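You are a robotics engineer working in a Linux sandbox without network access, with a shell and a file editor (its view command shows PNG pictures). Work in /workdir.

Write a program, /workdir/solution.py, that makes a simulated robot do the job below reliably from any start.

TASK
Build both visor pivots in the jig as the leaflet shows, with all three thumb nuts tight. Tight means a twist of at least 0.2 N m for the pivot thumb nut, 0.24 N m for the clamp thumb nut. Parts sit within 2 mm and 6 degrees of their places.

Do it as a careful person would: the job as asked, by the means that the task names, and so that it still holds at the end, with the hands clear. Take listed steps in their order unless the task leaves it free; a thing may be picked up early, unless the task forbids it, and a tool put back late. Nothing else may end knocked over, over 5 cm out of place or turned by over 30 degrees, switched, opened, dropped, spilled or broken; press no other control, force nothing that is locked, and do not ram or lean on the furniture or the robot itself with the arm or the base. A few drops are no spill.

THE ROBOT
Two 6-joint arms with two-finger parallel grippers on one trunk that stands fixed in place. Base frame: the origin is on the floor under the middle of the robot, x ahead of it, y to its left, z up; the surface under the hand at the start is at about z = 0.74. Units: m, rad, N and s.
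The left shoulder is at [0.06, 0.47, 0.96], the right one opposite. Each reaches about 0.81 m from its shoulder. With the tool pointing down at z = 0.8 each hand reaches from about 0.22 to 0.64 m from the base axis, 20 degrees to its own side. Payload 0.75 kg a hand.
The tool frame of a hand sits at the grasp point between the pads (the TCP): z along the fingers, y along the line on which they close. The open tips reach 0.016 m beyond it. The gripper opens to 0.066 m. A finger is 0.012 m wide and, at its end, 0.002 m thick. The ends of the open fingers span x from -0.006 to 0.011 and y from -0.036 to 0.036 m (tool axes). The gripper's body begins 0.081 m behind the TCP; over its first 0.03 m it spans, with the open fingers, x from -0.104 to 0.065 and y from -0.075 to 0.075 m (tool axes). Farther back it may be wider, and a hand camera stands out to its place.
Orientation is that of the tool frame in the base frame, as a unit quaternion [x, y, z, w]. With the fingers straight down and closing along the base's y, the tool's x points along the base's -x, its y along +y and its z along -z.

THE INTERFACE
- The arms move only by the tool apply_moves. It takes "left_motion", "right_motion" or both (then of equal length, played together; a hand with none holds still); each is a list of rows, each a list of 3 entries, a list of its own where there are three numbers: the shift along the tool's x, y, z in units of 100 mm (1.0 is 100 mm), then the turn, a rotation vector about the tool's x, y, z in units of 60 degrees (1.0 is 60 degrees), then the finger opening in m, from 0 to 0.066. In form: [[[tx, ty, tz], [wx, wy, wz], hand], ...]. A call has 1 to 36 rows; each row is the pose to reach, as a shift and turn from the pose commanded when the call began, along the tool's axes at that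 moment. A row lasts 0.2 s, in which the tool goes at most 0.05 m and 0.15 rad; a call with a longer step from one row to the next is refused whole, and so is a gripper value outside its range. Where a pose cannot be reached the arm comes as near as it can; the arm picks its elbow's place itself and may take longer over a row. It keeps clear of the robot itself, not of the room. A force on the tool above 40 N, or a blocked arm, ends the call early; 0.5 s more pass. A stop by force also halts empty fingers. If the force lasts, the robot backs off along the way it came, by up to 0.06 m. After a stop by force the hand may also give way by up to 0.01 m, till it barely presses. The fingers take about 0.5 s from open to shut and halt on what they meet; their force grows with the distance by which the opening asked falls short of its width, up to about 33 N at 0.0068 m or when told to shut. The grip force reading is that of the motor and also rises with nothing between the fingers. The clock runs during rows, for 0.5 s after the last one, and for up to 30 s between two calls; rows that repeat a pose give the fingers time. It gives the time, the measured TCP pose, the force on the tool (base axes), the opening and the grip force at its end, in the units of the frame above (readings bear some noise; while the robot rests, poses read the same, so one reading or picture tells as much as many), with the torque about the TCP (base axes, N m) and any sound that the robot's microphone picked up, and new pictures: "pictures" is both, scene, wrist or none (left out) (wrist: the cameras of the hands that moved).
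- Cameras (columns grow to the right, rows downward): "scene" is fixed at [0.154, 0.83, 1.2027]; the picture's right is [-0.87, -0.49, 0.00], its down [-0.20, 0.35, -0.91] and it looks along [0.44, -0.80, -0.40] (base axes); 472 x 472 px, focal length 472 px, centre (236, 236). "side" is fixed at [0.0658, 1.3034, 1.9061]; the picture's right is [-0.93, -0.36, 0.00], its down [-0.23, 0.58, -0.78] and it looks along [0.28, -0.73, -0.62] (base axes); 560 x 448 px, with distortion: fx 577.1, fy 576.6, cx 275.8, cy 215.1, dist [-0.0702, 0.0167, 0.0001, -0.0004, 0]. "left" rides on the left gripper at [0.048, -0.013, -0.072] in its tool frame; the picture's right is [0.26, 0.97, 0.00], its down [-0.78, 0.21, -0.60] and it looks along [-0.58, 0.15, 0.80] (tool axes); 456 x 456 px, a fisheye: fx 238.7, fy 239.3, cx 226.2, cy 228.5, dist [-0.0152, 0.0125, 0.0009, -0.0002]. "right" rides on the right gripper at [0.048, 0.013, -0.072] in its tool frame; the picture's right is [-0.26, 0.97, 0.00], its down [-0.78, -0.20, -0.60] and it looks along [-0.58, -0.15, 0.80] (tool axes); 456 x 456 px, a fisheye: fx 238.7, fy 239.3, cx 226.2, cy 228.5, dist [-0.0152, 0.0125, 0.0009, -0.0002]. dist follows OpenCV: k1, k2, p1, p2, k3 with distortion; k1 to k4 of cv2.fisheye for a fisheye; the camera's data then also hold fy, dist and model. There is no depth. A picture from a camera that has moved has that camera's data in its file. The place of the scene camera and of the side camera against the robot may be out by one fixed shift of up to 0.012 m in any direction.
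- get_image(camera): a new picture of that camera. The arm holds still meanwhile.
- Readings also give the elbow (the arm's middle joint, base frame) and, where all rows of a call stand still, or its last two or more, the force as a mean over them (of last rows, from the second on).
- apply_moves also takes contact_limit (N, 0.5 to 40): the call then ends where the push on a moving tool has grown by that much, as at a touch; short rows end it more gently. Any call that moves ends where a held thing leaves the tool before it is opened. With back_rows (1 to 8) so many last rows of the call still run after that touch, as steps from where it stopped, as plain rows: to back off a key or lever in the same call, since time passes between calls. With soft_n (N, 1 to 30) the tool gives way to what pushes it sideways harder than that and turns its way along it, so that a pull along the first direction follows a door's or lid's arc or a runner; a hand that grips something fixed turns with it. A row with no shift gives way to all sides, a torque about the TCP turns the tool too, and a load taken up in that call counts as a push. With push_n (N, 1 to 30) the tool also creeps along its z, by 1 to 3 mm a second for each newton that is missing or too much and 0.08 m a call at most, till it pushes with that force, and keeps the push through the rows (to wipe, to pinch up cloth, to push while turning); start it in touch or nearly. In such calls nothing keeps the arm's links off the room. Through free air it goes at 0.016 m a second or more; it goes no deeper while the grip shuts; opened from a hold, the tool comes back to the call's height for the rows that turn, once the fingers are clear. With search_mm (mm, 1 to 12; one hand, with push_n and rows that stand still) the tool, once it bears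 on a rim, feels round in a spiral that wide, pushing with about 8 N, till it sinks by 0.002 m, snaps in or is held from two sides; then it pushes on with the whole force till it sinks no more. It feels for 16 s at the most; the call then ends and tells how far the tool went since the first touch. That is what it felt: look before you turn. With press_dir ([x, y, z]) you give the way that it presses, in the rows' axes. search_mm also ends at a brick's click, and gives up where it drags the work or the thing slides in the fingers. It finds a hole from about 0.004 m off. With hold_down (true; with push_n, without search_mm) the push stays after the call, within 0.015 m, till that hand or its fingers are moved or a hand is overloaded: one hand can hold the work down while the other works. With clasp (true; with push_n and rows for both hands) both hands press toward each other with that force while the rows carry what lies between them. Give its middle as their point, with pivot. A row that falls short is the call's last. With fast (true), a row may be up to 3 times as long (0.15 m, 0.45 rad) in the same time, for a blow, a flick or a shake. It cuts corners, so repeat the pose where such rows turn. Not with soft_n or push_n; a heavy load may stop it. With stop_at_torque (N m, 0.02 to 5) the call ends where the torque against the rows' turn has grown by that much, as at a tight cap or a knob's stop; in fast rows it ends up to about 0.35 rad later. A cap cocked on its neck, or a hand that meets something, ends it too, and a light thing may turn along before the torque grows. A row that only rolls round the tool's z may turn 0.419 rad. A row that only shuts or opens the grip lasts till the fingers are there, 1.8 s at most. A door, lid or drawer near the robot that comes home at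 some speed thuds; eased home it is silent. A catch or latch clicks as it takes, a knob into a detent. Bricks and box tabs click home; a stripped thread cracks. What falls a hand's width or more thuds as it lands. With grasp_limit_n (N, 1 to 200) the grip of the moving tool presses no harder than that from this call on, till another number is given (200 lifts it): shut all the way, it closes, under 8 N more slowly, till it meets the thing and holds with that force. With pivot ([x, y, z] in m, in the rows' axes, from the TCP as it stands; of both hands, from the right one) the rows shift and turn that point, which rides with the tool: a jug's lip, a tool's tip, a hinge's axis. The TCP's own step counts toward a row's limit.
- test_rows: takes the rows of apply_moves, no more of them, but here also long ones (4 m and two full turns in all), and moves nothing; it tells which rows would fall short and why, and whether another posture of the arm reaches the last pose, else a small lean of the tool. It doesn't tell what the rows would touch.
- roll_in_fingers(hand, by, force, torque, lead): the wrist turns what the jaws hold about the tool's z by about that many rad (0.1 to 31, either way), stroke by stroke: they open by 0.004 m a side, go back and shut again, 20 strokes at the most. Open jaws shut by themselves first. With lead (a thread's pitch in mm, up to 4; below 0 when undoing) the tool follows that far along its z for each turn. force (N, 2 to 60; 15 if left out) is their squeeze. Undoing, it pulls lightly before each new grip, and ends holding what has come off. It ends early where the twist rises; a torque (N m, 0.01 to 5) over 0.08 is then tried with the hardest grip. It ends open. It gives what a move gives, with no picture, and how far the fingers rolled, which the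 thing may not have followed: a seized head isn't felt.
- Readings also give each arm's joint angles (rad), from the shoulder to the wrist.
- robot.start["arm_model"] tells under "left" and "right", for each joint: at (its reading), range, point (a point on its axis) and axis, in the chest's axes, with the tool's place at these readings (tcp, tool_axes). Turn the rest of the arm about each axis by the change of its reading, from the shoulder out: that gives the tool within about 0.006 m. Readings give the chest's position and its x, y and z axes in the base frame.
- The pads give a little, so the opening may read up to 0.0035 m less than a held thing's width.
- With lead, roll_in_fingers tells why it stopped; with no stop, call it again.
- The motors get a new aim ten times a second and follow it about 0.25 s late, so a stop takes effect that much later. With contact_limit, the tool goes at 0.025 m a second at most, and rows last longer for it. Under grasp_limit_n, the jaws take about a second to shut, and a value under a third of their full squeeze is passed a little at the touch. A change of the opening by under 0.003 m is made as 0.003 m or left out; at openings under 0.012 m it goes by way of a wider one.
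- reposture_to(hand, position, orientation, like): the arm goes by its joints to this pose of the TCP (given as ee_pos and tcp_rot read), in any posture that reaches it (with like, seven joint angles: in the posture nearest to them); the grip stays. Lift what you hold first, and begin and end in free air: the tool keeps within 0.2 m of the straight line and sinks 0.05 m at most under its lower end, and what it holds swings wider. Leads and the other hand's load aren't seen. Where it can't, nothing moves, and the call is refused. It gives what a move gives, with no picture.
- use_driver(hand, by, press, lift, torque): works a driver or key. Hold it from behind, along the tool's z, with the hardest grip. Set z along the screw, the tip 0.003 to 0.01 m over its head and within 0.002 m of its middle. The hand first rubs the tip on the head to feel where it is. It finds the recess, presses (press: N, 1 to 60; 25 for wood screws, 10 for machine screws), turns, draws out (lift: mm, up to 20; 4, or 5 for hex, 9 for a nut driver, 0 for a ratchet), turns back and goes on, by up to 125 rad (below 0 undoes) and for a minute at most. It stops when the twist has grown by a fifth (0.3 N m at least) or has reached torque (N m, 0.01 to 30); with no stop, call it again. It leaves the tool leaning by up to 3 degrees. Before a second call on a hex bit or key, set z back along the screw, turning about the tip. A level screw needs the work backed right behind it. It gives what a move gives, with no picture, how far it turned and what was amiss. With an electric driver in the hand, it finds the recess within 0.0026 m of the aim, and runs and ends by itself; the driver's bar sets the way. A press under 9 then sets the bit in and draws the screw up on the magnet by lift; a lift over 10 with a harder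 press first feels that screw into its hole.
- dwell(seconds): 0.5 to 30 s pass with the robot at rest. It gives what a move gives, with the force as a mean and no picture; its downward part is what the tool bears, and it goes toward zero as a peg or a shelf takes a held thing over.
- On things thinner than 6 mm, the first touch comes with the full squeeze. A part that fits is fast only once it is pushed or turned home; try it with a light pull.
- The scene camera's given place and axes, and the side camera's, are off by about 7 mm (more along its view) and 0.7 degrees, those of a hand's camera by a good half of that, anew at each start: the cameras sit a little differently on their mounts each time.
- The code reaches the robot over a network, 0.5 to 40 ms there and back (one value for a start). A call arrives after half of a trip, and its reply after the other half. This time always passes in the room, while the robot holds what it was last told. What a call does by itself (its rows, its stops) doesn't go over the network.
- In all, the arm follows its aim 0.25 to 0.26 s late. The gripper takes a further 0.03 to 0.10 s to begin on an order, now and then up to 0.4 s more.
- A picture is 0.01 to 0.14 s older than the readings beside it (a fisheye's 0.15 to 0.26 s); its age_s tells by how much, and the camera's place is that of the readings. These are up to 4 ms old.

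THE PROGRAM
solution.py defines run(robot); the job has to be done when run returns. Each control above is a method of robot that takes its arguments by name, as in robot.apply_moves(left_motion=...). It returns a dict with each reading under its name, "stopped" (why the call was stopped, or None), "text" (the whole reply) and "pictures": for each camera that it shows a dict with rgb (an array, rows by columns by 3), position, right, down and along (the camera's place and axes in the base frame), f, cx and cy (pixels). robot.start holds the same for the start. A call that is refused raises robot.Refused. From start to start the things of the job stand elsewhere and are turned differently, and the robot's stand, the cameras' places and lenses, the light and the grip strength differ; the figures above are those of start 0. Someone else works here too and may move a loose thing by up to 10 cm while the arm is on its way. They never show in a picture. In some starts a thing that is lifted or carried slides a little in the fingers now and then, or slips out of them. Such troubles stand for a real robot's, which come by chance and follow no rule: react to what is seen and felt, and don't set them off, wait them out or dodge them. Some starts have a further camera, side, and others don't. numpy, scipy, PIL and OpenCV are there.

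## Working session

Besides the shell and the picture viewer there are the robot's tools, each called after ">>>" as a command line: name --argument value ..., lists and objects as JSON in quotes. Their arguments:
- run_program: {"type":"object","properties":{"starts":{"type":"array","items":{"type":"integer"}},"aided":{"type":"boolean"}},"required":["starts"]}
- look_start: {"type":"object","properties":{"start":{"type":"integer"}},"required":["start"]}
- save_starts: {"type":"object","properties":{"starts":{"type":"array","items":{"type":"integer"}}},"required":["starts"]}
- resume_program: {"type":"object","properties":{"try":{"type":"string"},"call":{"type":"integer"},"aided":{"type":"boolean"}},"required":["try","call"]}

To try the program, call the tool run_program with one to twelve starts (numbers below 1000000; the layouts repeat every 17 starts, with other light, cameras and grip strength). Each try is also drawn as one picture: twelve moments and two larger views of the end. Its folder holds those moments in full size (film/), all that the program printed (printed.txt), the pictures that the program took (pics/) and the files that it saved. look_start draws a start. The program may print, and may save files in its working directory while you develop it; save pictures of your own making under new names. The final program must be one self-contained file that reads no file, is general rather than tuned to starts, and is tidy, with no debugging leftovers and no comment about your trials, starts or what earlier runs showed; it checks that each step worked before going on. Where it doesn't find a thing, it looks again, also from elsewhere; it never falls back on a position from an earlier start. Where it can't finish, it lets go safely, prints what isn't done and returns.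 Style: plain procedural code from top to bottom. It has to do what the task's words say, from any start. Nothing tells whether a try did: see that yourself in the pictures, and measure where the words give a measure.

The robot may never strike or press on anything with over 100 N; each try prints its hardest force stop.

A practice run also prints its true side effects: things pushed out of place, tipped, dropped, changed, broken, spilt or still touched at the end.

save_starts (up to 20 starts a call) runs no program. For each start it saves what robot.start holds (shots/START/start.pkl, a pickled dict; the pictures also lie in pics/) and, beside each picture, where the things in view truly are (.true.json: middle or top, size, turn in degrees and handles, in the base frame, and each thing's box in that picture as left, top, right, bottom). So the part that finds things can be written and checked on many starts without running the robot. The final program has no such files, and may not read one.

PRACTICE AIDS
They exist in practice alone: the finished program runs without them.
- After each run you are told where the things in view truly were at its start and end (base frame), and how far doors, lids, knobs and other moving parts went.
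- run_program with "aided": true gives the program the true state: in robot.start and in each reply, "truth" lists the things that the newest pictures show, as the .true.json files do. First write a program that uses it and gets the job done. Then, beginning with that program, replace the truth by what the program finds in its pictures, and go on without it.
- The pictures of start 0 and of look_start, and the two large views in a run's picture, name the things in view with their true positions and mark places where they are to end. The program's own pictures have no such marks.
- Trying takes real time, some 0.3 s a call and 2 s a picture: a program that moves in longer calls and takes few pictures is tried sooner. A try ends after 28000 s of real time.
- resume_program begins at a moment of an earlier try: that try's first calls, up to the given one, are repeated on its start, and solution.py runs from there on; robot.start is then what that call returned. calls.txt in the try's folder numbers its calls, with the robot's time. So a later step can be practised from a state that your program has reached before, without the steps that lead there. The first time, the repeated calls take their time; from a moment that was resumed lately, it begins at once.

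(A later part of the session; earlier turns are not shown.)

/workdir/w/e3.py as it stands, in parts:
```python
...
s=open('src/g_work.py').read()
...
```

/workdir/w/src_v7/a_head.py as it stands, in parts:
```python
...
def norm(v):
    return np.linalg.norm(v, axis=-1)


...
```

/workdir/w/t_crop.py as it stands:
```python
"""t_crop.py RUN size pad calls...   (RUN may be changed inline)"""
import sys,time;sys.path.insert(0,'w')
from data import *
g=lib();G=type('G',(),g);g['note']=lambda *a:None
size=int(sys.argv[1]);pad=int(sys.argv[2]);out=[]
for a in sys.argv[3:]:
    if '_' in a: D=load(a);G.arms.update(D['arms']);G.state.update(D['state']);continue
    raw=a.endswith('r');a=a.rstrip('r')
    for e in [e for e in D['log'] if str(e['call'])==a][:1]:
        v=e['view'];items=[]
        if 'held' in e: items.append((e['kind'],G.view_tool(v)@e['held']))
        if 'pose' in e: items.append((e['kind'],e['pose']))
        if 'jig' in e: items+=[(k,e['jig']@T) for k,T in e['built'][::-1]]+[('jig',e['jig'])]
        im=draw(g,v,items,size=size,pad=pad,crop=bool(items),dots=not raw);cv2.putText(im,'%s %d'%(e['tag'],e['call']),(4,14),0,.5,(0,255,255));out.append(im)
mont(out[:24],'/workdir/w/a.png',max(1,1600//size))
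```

```bash
cd /workdir; for s in 77 80 82 83 84 87 88 91 93 98 109; do echo "== $s"; grep -n "WATCH" runs/032_start$s/dbg.txt | sed 's/.*WATCH //;s/ Fz.*//' | tr '\n' ' '; echo; python - <<E
import re
L=open('runs/032_start$s/dbg.txt').read().split('\n')
cur=None;out={};last=None
for l in L:
    m=re.search(r'===== (.*)',l)
    if m: cur=m[1];out.setdefault(cur,[])
    m=re.search(r'twist (\S+) (\S+)',l)
    if m:
        if last!='t': out[cur].append(0)
        out[cur][-1]=max(out[cur][-1],float(m[2]));last='t'
    else: last=None
print({k:v for k,v in out.items() if v})
E
done
```

```text
== 77
1.20 -0.19 
{"('clamp', 0)": [0.44, 0.42], "('nut', 0)": [0.43], "('nut', 1)": [0.43], 'check': [0.5]}
== 80
6.02 0.19 
{"('clamp', 0)": [0.38, 0.38, 0.42, 0.47], "('nut', 0)": [0.37, 0.39], "('nut', 1)": [0.35, 0.34, 0.34], 'check': [0.48]}
== 82
0.96 1.30 2.40 1.24 1.15 
{"('clamp', 0)": [0.38, 0.52, 0.42, 0.47, 0.42, 0.45, 0.43], "('nut', 0)": [0.39], "('nut', 1)": [0.34, 0.4], 'check': [0.43]}
== 83
2.14 2.01 0.93 0.95 0.63 
{"('clamp', 0)": [0.46, 0.42, 0.47, 0.45, 0.42, 0.43, 0.47], "('nut', 0)": [0.43], "('nut', 1)": [0.4], 'check': [0.47]}
== 84
5.05 0.34 
{"('clamp', 0)": [0.46, 0.45], "('nut', 0)": [0.4]}
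== 87
1.09 0.17 
{"('clamp', 0)": [0.21, 0.45, 0.51], "('nut', 0)": [0.38], "('nut', 1)": [0.37, 0.4], 'check': [0.49]}
== 88
1.86 0.13 
{"('clamp', 0)": [0.47, 0.48], "('nut', 0)": [0.39], "('nut', 1)": [0.4], 'check': [0.52]}
== 91
0.92 0.46 0.02 
{"('clamp', 0)": [0.52, 0.5, 0.45], "('nut', 0)": [0.43], "('nut', 1)": [0.4], 'check': [0.42]}
== 93
-0.03 
{"('clamp', 0)": [0.42], "('nut', 0)": [0.39], "('nut', 1)": [0.37, 0.37], 'check': [0.43]}
== 98
1.63 -0.04 
{"('clamp', 0)": [0.44, 0.57], "('nut', 0)": [0.41], "('nut', 1)": [0.4], 'check': [0.43]}
== 109
2.83 3.78 2.20 0.30 
{"('clamp', 0)": [0.18, 0.34, 0.5, 0.35, 0.42, 0.44, 0.55], "('nut', 0)": [0.44], "('nut', 1)": [0.19, 0.28, 0.39], 'check': [0.47]}
```

```bash
cd /workdir; for s in 77 80 82 83 87 88 91 93 98 109; do echo "== $s"; sed -n '/===== check/,$p' runs/032_start$s/dbg.txt | grep "twist" | sed 's/.*twist //' | awk '{printf "%s:%s  ", $1,$2}'; echo; done
```

```text
== 77
-2.04:0.37  -1.99:0.5  
== 80
-2.67:0.4  -2.62:0.36  -2.57:0.38  -2.52:0.29  -2.47:0.29  -2.42:0.34  -2.37:0.29  -2.32:0.16  -2.27:0.23  -2.22:0.26  -2.17:0.48  
== 82
-0.06:0.35  -0.01:0.21  0.04:0.36  0.09:0.35  0.14:0.43  
== 83
-1.12:0.38  -1.07:0.28  -1.02:0.47  
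== 87
-1.3:0.27  -1.25:0.38  -1.2:0.49  
== 88
-1.05:0.38  -1.0:0.52  
== 91
0.39:0.32  0.44:0.42  
== 93
-0.91:0.37  -0.86:0.43  
== 98
-0.77:0.43  
== 109
-1.12:0.32  -1.07:0.47  
```

```bash
cd /workdir; echo 91; python w/dbg.py 032_start91 820 960 'found|next|risen|poise|sunk|twist|placed|stroke' | cut -c1-170; echo 80; python w/dbg.py 032_start80 725 830 'found|next|risen|poise|sunk|twist' | cut -c1-170; echo 82;  python w/dbg.py 032_start82 1420 1520 'found|next|risen|poise|sunk|twist' | cut -c1-170
```

```text
91
824 1618s examine nut [421.3 266.1 748 0 0] [745.7 5.6] True 0.82
827 take left nut [-0.1 0.2 0 0 0 -0] 0.65
828 arrive [1 -0.8 1.4] Fz 2.8
829 again [-1.1 0.5 0] Fz -4.7
834 hover [0.6 1.5 19.8 -45.6 -27 -2365.7] {i .55} {i[0.1 -0.6 0.2 | 1 -34 0] .61} {w .61}
837 p11.0 aim[0 0] miss[-0.5 0 0.1] tilt[-13 -5] Fz7.4 {i .73} {w .61}
841 p11.0 aim[0.4 0.4] miss[-0.5 -3.2 1.9] tilt[-45 -9] Fz11.4 {i[0.1 0 0.1 | 0 -30 -0] .65} {w[0.2 1.6 -0.2 | -5 -3 18] .66}
845 p11.0 aim[0.4 0.4] miss[1 0.4 -2.4] tilt[-42 -17] Fz8.6 {i[0.2 0 0.4 | 4 -39 -0] .72} {w .65}
849 p11.0 aim[0 -0.4] miss[-1.6 -2.4 2.8] tilt[-32 -15] Fz7.7 {i .69} {w[0.7 1.4 0.5 | 2 1 8] .71}
853 p11.0 aim[0 -0.4] miss[-0.8 -1.3 2.7] tilt[-15 -13] Fz10.8 {i .68} {w .71}
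857 p11.0 aim[0.2 0] miss[0.9 0.5 -1.6] tilt[-49 -21] Fz7.8 {i[0.3 0.1 0.5 | 2 -50 -0] .7} {w .72}
860 p11.0 aim[0 -0.4] miss[-1.3 -1.7 4.2] tilt[-33 -17] Fz13.4 {i .68} {w .69}
864 p11.0 aim[0 -0.4] miss[-1.6 -1.5 3.9] tilt[-37 -13] Fz11 {i .71} {w .69}
867 p11.0 aim[0 -0.4] miss[-1 -1.8 3.2] tilt[4 -9] Fz11.2 {i .7} {w .72}
870 p11.0 aim[0 -0.4] miss[0.3 1.4 -0.6] tilt[-9 8] Fz8.3 {i .61} {w .71}
874 p11.0 aim[0 -0.4] miss[-2.3 -3.4 5.5] tilt[31 13] Fz15 {i[-0.1 0 0.1 | -1 39 0] .62} {w .74}
877 p11.0 aim[0 -0.4] miss[-0.1 0.2 2.9] tilt[69 25] Fz12.9 {i[-0.4 0 0 | -2 68 -0] .61} {w .67}
882 p11.0 aim[0.2 -0.6] miss[-0.5 -2.3 3.6] tilt[31 13] Fz15.7 {i[-1.3 0.2 -0.7 | -3 38 -0] .73} {w .68}
882 1728s MISHAP the nut does not go onto its pin
908 jig at [402.5 35 740 89.1 0]
908 board left [440 347.5 740 6 0] [440 351 740 6.2 0] {w[-0.6 1.9 0.8 | -9 3 -3] .73}
908 board right [437.5 -257.5 740 0 0] [437.9 -257.9 740 -0.2 0]
908 1782s ===== ('nut', 0)
912 1809s examine nut [488.6 99.9 740 0 0] [737.2 3.8] True 0.69 {w[1 -0.9 -1.6 | 5 -4 -1] .68}
915 take left nut [-0.5 -0.2 0 0 0 -0] 0.55
916 arrive [0.9 -0.9 1.8] Fz 2.2
917 again [0.3 -0.6 0.9] Fz 2.2
922 hover [0.2 0 19 -24.4 -17.5 -2360.2] {i[-0.2 0 0 | 0 -5 0] .52} {i[-0.1 -0.2 0.2 | 1 -28 0] .56} {w[-0.1 0.4 1.3 | 1 4 1] .61}
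925 p11.0 aim[0 0] miss[0.5 0.5 -3.4] tilt[-47 -25] Fz4.1 {i[0.2 -0.1 0.7 | 4 -44 0] .72} {w .64}
927 nudge 0.2 [4.4 3.2 0.4]
929 home [0 0.3 7.6 -48.6 -26.5 -2353.4] F [-1.9 2.9 11.4]
80
725 placed pawl [-0.1 -0.2 1 2.4 -1.7 -9.4] 0.77 {w[-0.9 -1.2 -0.3 | -2 1 -1] .67}
725 placed buffer [-0.3 0.2 0.6 -5.7 -6.8 -0] 0.8
725 placed catch [0 -0.2 0.5 -5 15.4 22] 0.72
729 1374s examine cover [531.9 -307.6 748 -95.3 0] [749.2 0.5] True 0.89
732 take right cover [-0.8 -0.3 1.3 0.4 -2.2 1.2] 0.84
733 arrive [-0.2 -0.1 0.4] Fz 3.1
738 hover [0.8 0.7 28.1 -5.5 -3.5 -3] {i .83} {i .88} {w[0.9 1.1 -0.5 | -4 2 1] .76}
743 p19.0 aim[0 0] miss[-0.5 -0.4 -5.3] tilt[2 8] Fz3 {i .92} {w .78}
748 swept [-0.4 -0.4 -4.6] Fz 3.5
749 p6.0 aim[0 0] miss[-0.3 -0.7 -1.2] tilt[7 -51] Fz2.4 {i[0.2 0 0.3 | 6 -56 1] .79} {w .69}
753 swept [5 3.6 12.2] Fz 22.6
754 SLID [-0.8 0 1.3 -5.5 133.5 0.7] 0.9021276551806285 0.4160338459792196
754 p6.0 aim[0 0.2] miss[4 3.8 6.5] tilt[6 113] Fz24.4 {i[-0.8 0 1.3 | -6 134 1] .9} {w .76}
758 swept [5 4.2 9.8] Fz 22.3
759 SLID [-3 -0.3 0.8 -23.4 176.3 8.5] 0.5343155915718364 0.2574073037617586
759 1433s MISHAP the cover has tipped in the fingers {i[-3 -0.3 0.8 | -23 176 8] .53} {w .72}
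785 jig at [422.5 -137.5 740 173.8 0]
785 board left [437.5 250 740 0 0] [440.9 250.3 740 -0.7 0] {w[-0.6 0.2 1.8 | 2 -2 5] .72}
785 board right [405 -367.5 740 -3 0] [404.9 -369.2 740 -2.5 0]
785 1486s ===== ('cover', 1)
786 placed cover [0.2 0.3 1.5 1 3.6 2.7] 0.0 {w[-0.5 -1.9 -0.7 | -9 2 -0] .7}
787 placed pawl [0.2 -0.2 0.7 12.7 -2.8 -6.5] 0.83 {w .67}
787 placed buffer [0.2 0.2 0.6 -2.1 4.8 -0] 0.77
787 placed catch [0.3 -0.1 0.9 4.1 4.1 10.9] 0.62
789 1508s examine cover [401.3 -20.5 740 -0.4 0] [741.1 0.1] True 0.83
792 take right cover [-0.4 -0.1 1.7 2.7 -5.6 0.4] 0.81
793 arrive [-0.6 0.1 1.2] Fz 3.0
798 hover [0.7 -0.1 27.9 -8 5.7 5] {i .79} {i .89} {w .78}
804 p19.0 aim[0 0] miss[-0.6 -0.3 -5.2] tilt[0 2] Fz2.5 {i .91} {w .73}
809 p6.0 aim[0 0] miss[-0.5 -0.6 -4.4] tilt[1 3] Fz3.7 {i .86} {w .71}
810 home [-0.4 -0.6 0.1 -0.6 4.5 3.9] F [-8.7 -6.4 4.7]
814 placed cover [0 -0.2 0.3 -5.9 1.4 4.5] 0.83 {w .73}
814 1547s ===== ('cover', 0)
815 placed pawl [0.3 0 0.9 8.9 6.3 -0.2] 0.84 {w[0.6 2.4 -1.3 | 4 -1 7] .73}
815 placed buffer [0.2 0 0.9 1.3 8.1 -0] 0.86
815 placed catch [-0.2 -0.1 0.1 -4.7 -15.1 9.5] 0.71
819 1563s examine cover [510.5 311 748 -91.4 0] [748.3 0.4] True 0.84
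819 1563s lay aside left cover grip [8 0 18.6 0 0] to [357 18.8 759.6 0 0]
822 take left cover [0.1 -0.2 1.2 -1.6 -4.4 5.6] 0.8
823 arrive [0.6 -0.4 0.6] Fz 3.6
82
1423 p9.5 aim[0.2 -0.6] miss[1 -0.1 2.8] tilt[-0 32] Fz9.2 {i[-0.4 0 0 | -1 37 -0] .58} {w .67}
1428 p9.5 aim[0 -0.8] miss[1.1 -0.5 3.2] tilt[3 26] Fz9.2 {i[-0.2 0.1 0.4 | 2 31 -0] .54} {w .66}
1433 p9.5 aim[-0.8 0.6] miss[1.1 0.6 3.2] tilt[-1 21] Fz11.5 {i[-0.3 0 0.3 | -1 28 0] .54} {w .68}
1436 p9.5 aim[-0.8 0.6] miss[1 0.5 3.6] tilt[4 34] Fz11.9 {i[-0.2 0 0.2 | 1 39 -0] .56} {w .66}
1439 2792s MISHAP the wheel has tipped in the fingers {i[-0.2 -0.1 0 | 3 52 -0] .59} {w .69}
1466 jig at [412.5 167.5 740 120.3 0]
1466 board left [440 452.5 740 0 0] [442.1 454.3 740 0 0] {w[4 -1.7 -0.1 | -4 -2 -3] .79}
1466 board right [417.5 -157.5 740 0 0] [418.2 -159.5 740 -1.2 0]
1466 2848s ===== ('wheel', 1)
1469 placed wheel [0 0.1 0.7 -2.8 0.4 -0] 0.29 {w .63}
1470 placed pawl [0.2 -0.1 1.2 3.8 7.1 56.2] 0.74 {w .64}
1472 arrive [0.3 -1.5 1.6] Fz 1.9
1473 again [-2.1 -0.9 1.1] Fz -2.7
1474 again [-0.5 0.6 0.3] Fz -3.6
1475 arrive [-2.3 2.5 -3.3] Fz 2.2
1480 placed pawl [0.1 -0.1 1.3 8.9 1.5 23.8] 0.74 {w .65}
1480 placed buffer [-0.3 0.1 1 -0.9 -7.7 -0] 0.84
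1480 placed catch [0 -0.4 0 -3 9.6 34.3] 0.69
1483 2897s examine wheel [520.5 166 740 0 0] [740.3 1.1] True 0.7
1486 take left wheel [0.7 0.5 0 0 0 0] 0.61
1487 arrive [0 -1.1 1.1] Fz 2.5
1492 hover [-0.4 0.7 39.3 7.5 -6.7 -12.5] {i .59} {i .55} {w .71}
1495 p29.0 aim[0 0] miss[-0.9 0.4 -4.9] tilt[-3 15] Fz1.6 {i .59} {w .67}
1500 p9.5 aim[0 0] miss[1.1 0.4 1.2] tilt[-1 -14] Fz10.8 {i[-0.2 -0.2 0.1 | 1 -7 -0] .53} {w .65}
1503 p9.5 aim[-0.2 0] miss[-0.2 -0.1 -0.2] tilt[-1 -11] Fz2.6 {i .6} {w .63}
1507 p9.5 aim[-0.8 0] miss[-0.2 0.3 0.3] tilt[2 1] Fz6.9 {i .58} {w .64}
1512 p9.5 aim[-1.2 0] miss[-1.4 -0.1 -3.3] tilt[-4 15] Fz3 {i .62} {w .59}
1513 home [-1.1 0.2 1.1 -3 14 -2] F [0.1 -0.3 6.3]
1517 placed wheel [-0.1 0.1 -0.1 -1.5 -5.5 0] 0.58 {w[0 -0.5 -1.2 | -9 7 -5] .59}
1517 2960s ===== ('cover', 1)
1518 placed pawl [0 -0.2 1.1 0.7 2.7 41.2] 0.79 {w .61}
1518 placed buffer [-0.3 0.1 0.8 -1.1 -7.4 -0] 0.84
1518 placed catch [-0.2 -0.3 -0.1 0.6 3.1 38.2] 0.69
```

```bash
cd /workdir; export OMP_NUM_THREADS=1 OPENBLAS_NUM_THREADS=1; python w/dbg.py 032_start91 834 868 'found|next|risen' | cut -c1-170; python w/t_crop.py 260 22 032_start91 830 834 837 841 845 849 830r 834r 837r 841r 845r 849r 853r 860r 870r 874r 877r 882r
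```

```text
834 hover [0.6 1.5 19.8 -45.6 -27 -2365.7] {i[0.1 -0.6 0.2 | 1 -34 0] .61} {w .61}
835 poise [0 -0.2] 3.1 [1.8 6.3 2.9 -2.6 0.2 3] Fz 2.0
836 sunk [-0.3 -0.2 0.4] Fz 7.6
837 p11.0 aim[0 0] miss[-0.5 0 0.1] tilt[-13 -5] Fz7.4 {i .73} {w .61}
838 poise [-1.1 -0.3] 1.9 [2.1 8 4 1.4 1.7 3.4] Fz 1.4
839 poise [0.1 -0.5] 3.3 [1.7 6.7 2.6 0.5 -0.2 -0] Fz 1.5
840 sunk [-0.4 -0.4 1.7] Fz 10.3
841 p11.0 aim[0.4 0.4] miss[-0.5 -3.2 1.9] tilt[-45 -9] Fz11.4 {i[0.1 0 0.1 | 0 -30 -0] .65} {w[0.2 1.6 -0.2 | -5 -3 18] .66}
842 poise [-0.2 0.3] 2.0 [1.1 7 6.6 0.6 -1.6 1] Fz 1.5
843 sunk [0.7 0.8 -3] Fz 2.4
845 p11.0 aim[0.4 0.4] miss[1 0.4 -2.4] tilt[-42 -17] Fz8.6 {i[0.2 0 0.4 | 4 -39 -0] .72} {w .65}
846 poise [0 -0.6] 3.4 [1.3 5.8 4.7 2 -2.9 4.1] Fz 2.7
847 poise [-0.4 -0.2] 3.5 [1.4 5.6 4.5 2.9 -0.8 2.7] Fz 1.9
848 sunk [-1 -0.9 3.1] Fz 8.4
849 p11.0 aim[0 -0.4] miss[-1.6 -2.4 2.8] tilt[-32 -15] Fz7.7 {i .69} {w[0.7 1.4 0.5 | 2 1 8] .71}
850 poise [-0.2 0.6] 3.1 [1.1 5.3 5.9 1.3 0.1 -0.1] Fz 1.0
851 poise [0.3 0.1] 4.1 [1.1 4.3 4.1 0.8 -0.3 4.4] Fz 2.6
852 sunk [-0.8 -1.5 2.7] Fz 10.4
853 p11.0 aim[0 -0.4] miss[-0.8 -1.3 2.7] tilt[-15 -13] Fz10.8 {i .68} {w .71}
854 poise [-0.3 0.2] 2.8 [1.6 4.1 8 0.5 -2.6 3.4] Fz 1.0
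855 sunk [1.1 1 -1.9] Fz 6.3
857 p11.0 aim[0.2 0] miss[0.9 0.5 -1.6] tilt[-49 -21] Fz7.8 {i[0.3 0.1 0.5 | 2 -50 -0] .7} {w .72}
858 poise [-0.2 0.1] 4.6 [1.7 1.6 6.1 0.5 -0.9 0.7] Fz 4.1
859 sunk [-0.9 -1.3 4.3] Fz 13.5
860 p11.0 aim[0 -0.4] miss[-1.3 -1.7 4.2] tilt[-33 -17] Fz13.4 {i .68} {w .69}
861 poise [-0.6 -0.1] 4.1 [2.2 0.9 7.4 1.6 -1.3 2.7] Fz 4.5
862 poise [-0.2 -0.5] 4.2 [3.2 1.5 4.6 -0.4 -0.4 2.2] Fz 4.4
863 sunk [-1.4 -1.2 3.9] Fz 11.1
864 p11.0 aim[0 -0.4] miss[-1.6 -1.5 3.9] tilt[-37 -13] Fz11 {i .71} {w .69}
865 poise [0.2 0.4] 4.1 [1.5 0.9 4.6 0.2 0.8 0.9] Fz 5.6
866 sunk [-0.6 -1.6 4] Fz 10.8
867 p11.0 aim[0 -0.4] miss[-1 -1.8 3.2] tilt[4 -9] Fz11.2 {i .7} {w .72}
868 poise [0.1 -0.1] 3.2 [1.2 -0.7 9.3 2.4 -4.9 0.7] Fz 4.3
```

View /workdir/w/a.png

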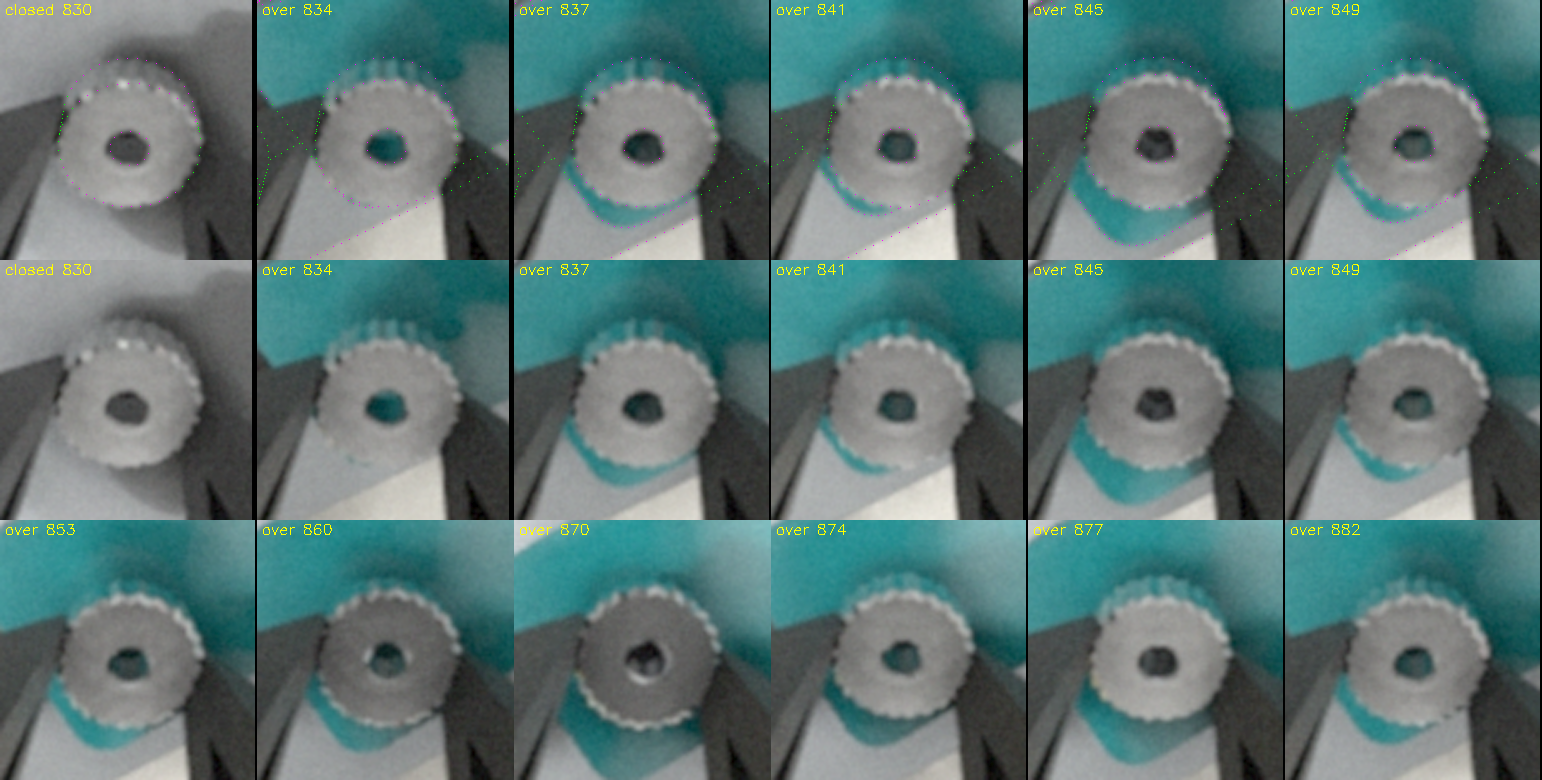

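```bash
cd /workdir; cat > w/t_nh.py <<'E'
import re,glob,sys,numpy as np
np.set_printoptions(suppress=True,precision=1,linewidth=200)
R={}
for f in sorted(glob.glob('runs/03[12]_*/dbg.txt')):
    cur=None;pk=[];nd=[]
    for l in open(f):
        m=re.search(r"===== \('(\w+)'",l)
        if m: cur=m[1];pk=[];nd=[]
        num=lambda s:np.array([float(x) for x in s.split()])
        if ' peck ' in l:
            p=re.findall(r'\[(.*?)\]',l);pk.append('%.1f/%.0f'%(num(p[2])[2],num(p[4])[2]))
        m=re.search(r'nudge (\S+) \[(.*?)\]',l)
        if m: pk[-1]+='(n%s F%.0f)'%(m[1],np.linalg.norm(num(m[2])[:2]))
        if ' home ' in l:
            p=re.findall(r'\[(.*?)\]',l);h=num(p[1]);R.setdefault(cur,[]).append((np.hypot(*h[:2]),h[2],num(p[2])[2]))
            if cur in sys.argv[1:]: print(f[5:16],cur,' '.join(pk),'-> lat %.1f z %.1f tilt %.0f Fz %.0f'%(np.hypot(*h[:2]),h[2],np.hypot(*h[3:5]),num(p[2])[2]))
for k,v in R.items():
    v=np.array(v);print(k,len(v),'lat',np.sort(v[:,0])[-5:],'z',np.sort(v[:,1])[[0,len(v)//2]],np.sort(v[:,1])[-5:])
E
python w/t_nh.py nut clamp
```

```text
031_start67 clamp -3.5/3(n1.1 F9) -> lat 0.7 z 8.3 tilt 11 Fz 9
031_start67 nut -1.4/5 -0.5/8 -0.1/7 -0.3/5 0.6/10 0.7/10 -4.0/6(n0.5 F6) -> lat 0.7 z 7.0 tilt 52 Fz 8
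031_start67 nut -4.3/3(n0.1 F17) -> lat 0.6 z 6.6 tilt 76 Fz 8
031_start69 clamp -4.5/3(n1.3 F9) -> lat 0.6 z 8.6 tilt 4 Fz 12
031_start69 nut -4.8/2(n1.3 F8) -> lat 1.1 z 8.6 tilt 18 Fz 10
031_start69 nut -4.0/2(n0.7 F5) -> lat 0.4 z 5.1 tilt 42 Fz 14
031_start71 clamp -4.5/4(n1.2 F9) -> lat 0.6 z 6.7 tilt 11 Fz 12
031_start71 nut -4.6/3(n0.6 F5) -> lat 1.3 z 6.4 tilt 49 Fz 9
031_start71 nut -2.0/7 -1.7/7 -4.6/2(n0.8 F8) -> lat 1.1 z 5.3 tilt 10 Fz 8
031_start74 clamp -1.1/6 -4.1/2(n0.5 F7) -> lat 0.4 z 7.4 tilt 4 Fz 10
031_start74 nut -4.7/2(n0.6 F6) -> lat 0.4 z 6.3 tilt 59 Fz 6
031_start74 nut -4.8/3(n0.3 F15) -> lat 0.4 z 6.1 tilt 35 Fz 7
031_start76 clamp -4.5/2(n1.0 F8) -> lat 0.2 z 7.3 tilt 7 Fz 12
031_start78 clamp -0.9/5 -5.8/3(n1.0 F6) -> lat 0.4 z 7.4 tilt 26 Fz 12
031_start78 nut -3.9/2(n0.6 F7) -> lat 0.7 z 5.2 tilt 52 Fz 10
031_start78 nut -2.9/6(n1.8 F7) -> lat 0.9 z 4.3 tilt 38 Fz 5
031_start79 clamp -5.6/4(n1.1 F8) -> lat 0.5 z 6.6 tilt 2 Fz 10
031_start79 nut -4.5/1(n0.6 F5) -> lat 0.4 z 6.6 tilt 39 Fz 8
031_start79 nut -4.4/4(n0.7 F7) -> lat 0.7 z 6.6 tilt 36 Fz 8
031_start81 clamp -0.6/9 -4.8/2(n1.1 F6) -> lat 0.9 z 6.4 tilt 11 Fz 10
031_start85 clamp -4.3/2(n1.1 F10) -> lat 0.3 z 7.2 tilt 3 Fz 12
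031_start85 nut -4.1/5(n0.3 F5) -> lat 0.3 z 6.8 tilt 52 Fz 10
031_start85 nut -4.0/2(n0.3 F3) -> lat 0.2 z 6.9 tilt 58 Fz 12
031_start89 clamp -5.1/3(n0.8 F8) -> lat 0.0 z 6.8 tilt 20 Fz 5
031_start89 nut -3.8/2(n0.4 F6) -> lat 0.3 z 5.6 tilt 27 Fz 10
031_start89 nut -4.3/5(n0.2 F6) -> lat 0.4 z 6.6 tilt 54 Fz 9
031_start90 clamp -4.9/2(n1.0 F5) -> lat 0.6 z 8.3 tilt 8 Fz 9
031_start90 nut -4.5/6(n0.7 F6) -> lat 1.2 z 6.7 tilt 57 Fz 12
031_start90 nut -4.0/3(n0.2 F6) -> lat 0.7 z 6.8 tilt 44 Fz 9
031_start92 clamp -3.1/7 -2.7/12 -2.1/9 -2.8/5 -3.9/3(n1.1 F8) -> lat 0.9 z 5.7 tilt 7 Fz 10
032_start10 clamp -0.8/6 -3.8/2(n9.6 F3) -6.9/2(n0.6 F14) -> lat 0.4 z 7.9 tilt 19 Fz 11
032_start10 nut -3.8/9(n0.8 F6) -> lat 1.3 z 7.0 tilt 45 Fz 12
032_start10 nut -1.0/6 0.8/5 -3.3/4(n0.3 F6) -> lat 0.2 z 7.6 tilt 38 Fz 13
032_start77 clamp 1.9/7 2.0/12 -4.7/3(n0.7 F8) -> lat 1.4 z 8.7 tilt 11 Fz 14
032_start77 nut -3.7/8(n1.0 F5) -> lat 0.5 z 7.2 tilt 20 Fz 13
032_start77 nut -3.3/2(n0.6 F7) -> lat 0.9 z 7.5 tilt 22 Fz 13
032_start80 clamp -4.4/4(n1.1 F6) -> lat 0.2 z 7.3 tilt 20 Fz 10
032_start80 nut -4.8/8(n0.4 F7) -> lat 0.4 z 6.2 tilt 77 Fz 9
032_start80 nut -4.4/5(n0.4 F8) -> lat 0.5 z 6.4 tilt 36 Fz 11
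032_start82 clamp -4.3/3(n1.3 F8) -> lat 0.8 z 7.5 tilt 18 Fz 13
032_start82 nut 0.5/10 -3.1/6(n1.4 F8) -> lat 0.9 z 7.9 tilt 27 Fz 16
032_start82 nut -4.7/4(n0.6 F8) -> lat 1.0 z 6.1 tilt 18 Fz 10
032_start83 clamp -5.0/3(n0.8 F6) -> lat 0.9 z 7.3 tilt 14 Fz 9
032_start83 nut -2.9/8(n0.8 F4) -> lat 1.4 z 8.2 tilt 23 Fz 11
032_start83 nut -3.1/3(n0.8 F7) -> lat 1.0 z 6.6 tilt 28 Fz 10
032_start84 clamp -6.1/2(n1.1 F11) -> lat 0.2 z 7.7 tilt 17 Fz 13
032_start84 nut -2.4/6 1.5/10 -3.1/8(n0.2 F6) -> lat 0.6 z 7.9 tilt 12 Fz 12
032_start84 nut -3.6/2(n1.2 F16) -> lat 4.4 z 9.7 tilt 79 Fz 10
032_start87 clamp -4.0/3(n0.8 F5) -> lat 0.6 z 8.5 tilt 2 Fz 12
032_start87 nut -4.7/8(n0.2 F5) -> lat 0.7 z 6.6 tilt 25 Fz 8
032_start87 nut -3.1/7(n0.6 F7) -> lat 1.4 z 7.8 tilt 6 Fz 10
032_start88 clamp -1.8/8 -1.0/6 -5.8/3(n0.7 F6) -> lat 0.9 z 6.8 tilt 7 Fz 13
032_start88 nut -4.2/-0(n0.4 F4) -> lat 0.3 z 6.7 tilt 36 Fz 9
032_start88 nut -4.5/2(n0.2 F8) -> lat 0.7 z 5.8 tilt 7 Fz 9
032_start91 clamp -4.4/2(n0.9 F8) -> lat 0.5 z 7.2 tilt 20 Fz 12
032_start91 nut -3.4/4(n0.2 F5) -> lat 0.3 z 7.6 tilt 55 Fz 11
032_start91 nut -3.8/7(n0.4 F15) -> lat 0.9 z 7.3 tilt 40 Fz 9
032_start93 clamp -3.7/1(n1.4 F14) -> lat 0.8 z 8.7 tilt 29 Fz 13
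032_start93 nut -4.7/8(n0.9 F4) -> lat 0.0 z 6.2 tilt 66 Fz 9
032_start93 nut -3.5/2(n0.8 F8) -> lat 0.6 z 6.1 tilt 16 Fz 9
032_start98 clamp -5.1/2(n1.3 F5) -> lat 0.7 z 8.5 tilt 19 Fz 13
032_start98 nut -4.3/4(n0.5 F7) -> lat 0.3 z 6.0 tilt 66 Fz 12
032_start98 nut -4.6/2(n0.8 F6) -> lat 0.7 z 6.1 tilt 44 Fz 7
plate 46 lat [1.4 1.4 1.5 1.6 1.8] z [-0.1  0.7] [1.3 1.3 1.6 2.1 2.6]
clamp 23 lat [0.9 0.9 0.9 0.9 1.4] z [5.7 7.4] [8.5 8.5 8.6 8.7 8.7]
pawl 46 lat [0.9 0.9 1.  1.1 1.1] z [-1.   0.3] [1.1 1.2 1.3 1.5 1.8]
buffer 44 lat [1.  1.  1.1 1.1 1.2] z [-0.9  0.3] [1.5 1.8 2.1 2.2 4.4]
catch 42 lat [0.8 0.9 0.9 1.  1.2] z [-1.1  0. ] [0.8 0.9 0.9 1.1 1.4]
wheel 42 lat [1.4 1.5 1.5 1.7 1.7] z [-1.2  0.2] [1.4 1.5 1.7 2.1 2.6]
cover 41 lat [1.1 1.3 1.3 1.6 2.4] z [-0.   0.7] [1.2 1.2 1.4 1.5 1.5]
nut 40 lat [1.3 1.3 1.4 1.4 4.4] z [4.3 6.6] [7.9 7.9 8.2 8.6 9.7]
```

```bash
cd /workdir; python - <<'E'
import re,glob,numpy as np
np.set_printoptions(suppress=True,precision=2,linewidth=200)
F={};N={}
for f in sorted(glob.glob('runs/03[12]_*/dbg.txt')):
    first=True
    for l in open(f):
        if 'MISHAP' in l: break
        m=re.search(r'found (\w+) \[.*?\] (\S+)',l)
        if m: F.setdefault(m[1],[]).append(float(m[2]))
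        m=re.search(r'next (\w+) (\S+)',l)
        if m: N.setdefault(m[1],[]).append(float(m[2]))
for k in F: print(k,'true low',np.sort(F[k])[:6],'median',np.median(F[k]),'bogus high',np.sort(N[k])[-5:],np.median(N[k]))
E
grep "found\|next nut" runs/032_start84/dbg.txt | tail -6; for s in 80:107 83:59 87:475 88:649 98:508; do n=${s%:*}; c=${s#*:}; echo "== $n"; python w/dbg.py 032_start$n $((c-8)) $((c+34)) 'next|risen|poise|sunk|twist|board|jig|placed|found|plan|stroke' | cut -c1-150; done
```

```text
catch true low [0.69 0.69 0.7  0.7  0.71 0.71] median 0.76 bogus high [0.26 0.27 0.27 0.28 0.31] 0.245
pawl true low [0.64 0.67 0.68 0.69 0.69 0.71] median 0.76 bogus high [0.05 0.05 0.07 0.07 0.07] 0.03
clamp true low [0.67 0.67 0.7  0.7  0.72 0.72] median 0.765 bogus high [0.16 0.16 0.16 0.17 0.17] 0.15
cover true low [0.8  0.8  0.81 0.82 0.82 0.83] median 0.85 bogus high [0.2  0.21 0.21 0.21 0.21] 0.2
buffer true low [0.58 0.59 0.59 0.6  0.6  0.61] median 0.68 bogus high [0.   0.   0.   0.01 0.02] 0.0
plate true low [0.59 0.63 0.63 0.64 0.64 0.67] median 0.72 bogus high [0.32 0.33 0.33 0.33 0.33] 0.3
wheel true low [1.   1.12 1.16 1.17 1.19 1.19] median 1.35 bogus high [0.64 0.65 0.68 0.69 0.7 ] 0.58
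nut true low [0.86 0.95 1.14 1.16 1.23 1.25] median 1.4649999999999999 bogus high [0.75 0.77 0.77 0.79 0.79] 0.695
[918 1753s] found nut [621.2 277.5 752. ] 0.52
[918 1753s]   next nut 0.41
[993 1982s] found nut [ 328.8 -128.8  752. ] 0.42
[993 1982s]   next nut 0.4
[1022 2054s] found nut [ 358.8 -102.5  752. ] 0.4
[1022 2054s]   next nut 0.4
== 80
99 home [-0.7 -0.1 1.3 -3.4 5.8 1.7] F [-9.7 -7.5 6]
103 253s ===== ('clamp', 0) {w .84}
105 260s examine clamp [311.4 -461.9 751.6 -29.8 13.6] [742.3 13.6] False 0.06
107 265s examine clamp [331.1 -459.7 751.2 120.9 12] [765.1 12] False 0.3
107 265s MISHAP the clamp is not where it seemed to be
130 309s ===== ('clamp', 0) {w[2.1 -3 1.1 | 5 -1 2] .78}
134 329s examine clamp [336.1 -451.3 748 0 0] [746.7 1.7] True 0.72 {w .75}
137 take right clamp [0.3 -0.7 0 0 -0.1 0] 0.76
138 arrive [0.3 0.2 1.2] Fz 4.3
== 83
57 170s examine plate [430.8 387.9 754.7 -136.8 8.8] [736.5 8.8] False 0.15 {w[-5.5 -1.5 -1.5 | -5 8 24] .75}
59 178s examine plate [407.3 358.5 756.8 31.4 8.3] [729.1 8.3] False 0.15
59 178s MISHAP the plate is not where it seemed to be
82 224s ===== ('plate', 0) {w .72}
87 248s examine plate [358.8 391.5 748 -49 0] [747.4 0.4] True 0.68 {w[-1.8 1 0.7 | -3 -4 -5] .7}
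90 take left plate [0.5 0.2 0.1 0.1 -1 -0.8] 0.76
91 arrive [0.3 -0.2 0.6] Fz 3.3
== 87
468 932s examine pawl [394.1 -182.4 748 25.2 0] [747.4 1] True 0.86
468 932s lay aside right pawl grip [2 0 19.3 0 0] to [289.5 -44 760.3 75 0]
471 take right pawl [-11.6 -5.4 0 0 0 14.2] 0.0
473 943s examine pawl [389.8 -211.4 748 0.5 0] [761.7 6.6] True 0.0
475 950s examine pawl [364.6 -241.1 748 -111.6 0] [725.9 4] True 0.0
475 950s MISHAP the pawl is not where it seemed to be
499 996s ===== ('pawl', 1) {w[-2.6 2.3 0.8 | 5 -1 10] .73}
505 1024s examine pawl [489.8 -169.4 748 27.9 0] [747.8 0.7] True 0.88 {w[-0.6 0.5 -1.1 | -9 -5 -4] .75}
505 1024s lay aside right pawl grip [2 0 19.3 0 0] to [372.5 8.1 760.3 180 0]
508 take right pawl [-0.4 -0.2 0 -0.1 0 -0.3] 0.79
509 arrive [0.3 1.9 2.1] Fz 5.2
== 88
643 1241s ===== ('wheel', 0) {w .68}
647 1256s examine wheel [498.2 -189.3 757.3 150.8 31.5] [769.4 31.5] False 0.04 {w[-0.4 0.3 -1.2 | -8 1 -4] .67}
649 1262s examine wheel [500.7 -198.7 766.1 121.2 91.9] [779.7 91.9] False 0.09
649 1262s MISHAP the wheel is not where it seemed to be
673 1309s ===== ('wheel', 0) {w[2.1 -2.5 0.2 | 0 -6 3] .68}
680 1342s examine wheel [414.8 -203.6 748 -29.8 0] [747.4 1.8] True 0.65 {w[-1.9 1 0.7 | 4 2 -2] .67} {w .67}
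680 1342s lay aside right wheel grip [4 0 19.1 0 0] to [338 -28.8 760.1 0 0]
683 take right wheel [0 0.4 0 0 0 0] 0.55
== 98
502 take left buffer [-11.9 0.2 0 0 0 0] 0.0
506 1036s examine buffer [314 -50.6 740 0 0] [762.2 3.2] True 0.0
508 1041s examine buffer [295.3 -78.3 740 0 0] [720.2 0.3] True 0.0
508 1041s MISHAP the buffer is not where it seemed to be
532 1088s ===== ('buffer', 1) {w[1.6 3 0.4 | -2 2 2] .75}
538 1119s examine buffer [318.4 20.3 740 0 0] [740.6 2.4] True 0.81 {w .73} {w .72}
541 take left buffer [1 -1.2 0 0 0 0] 0.81
542 arrive [1.3 -0.6 1] Fz 5.3
```

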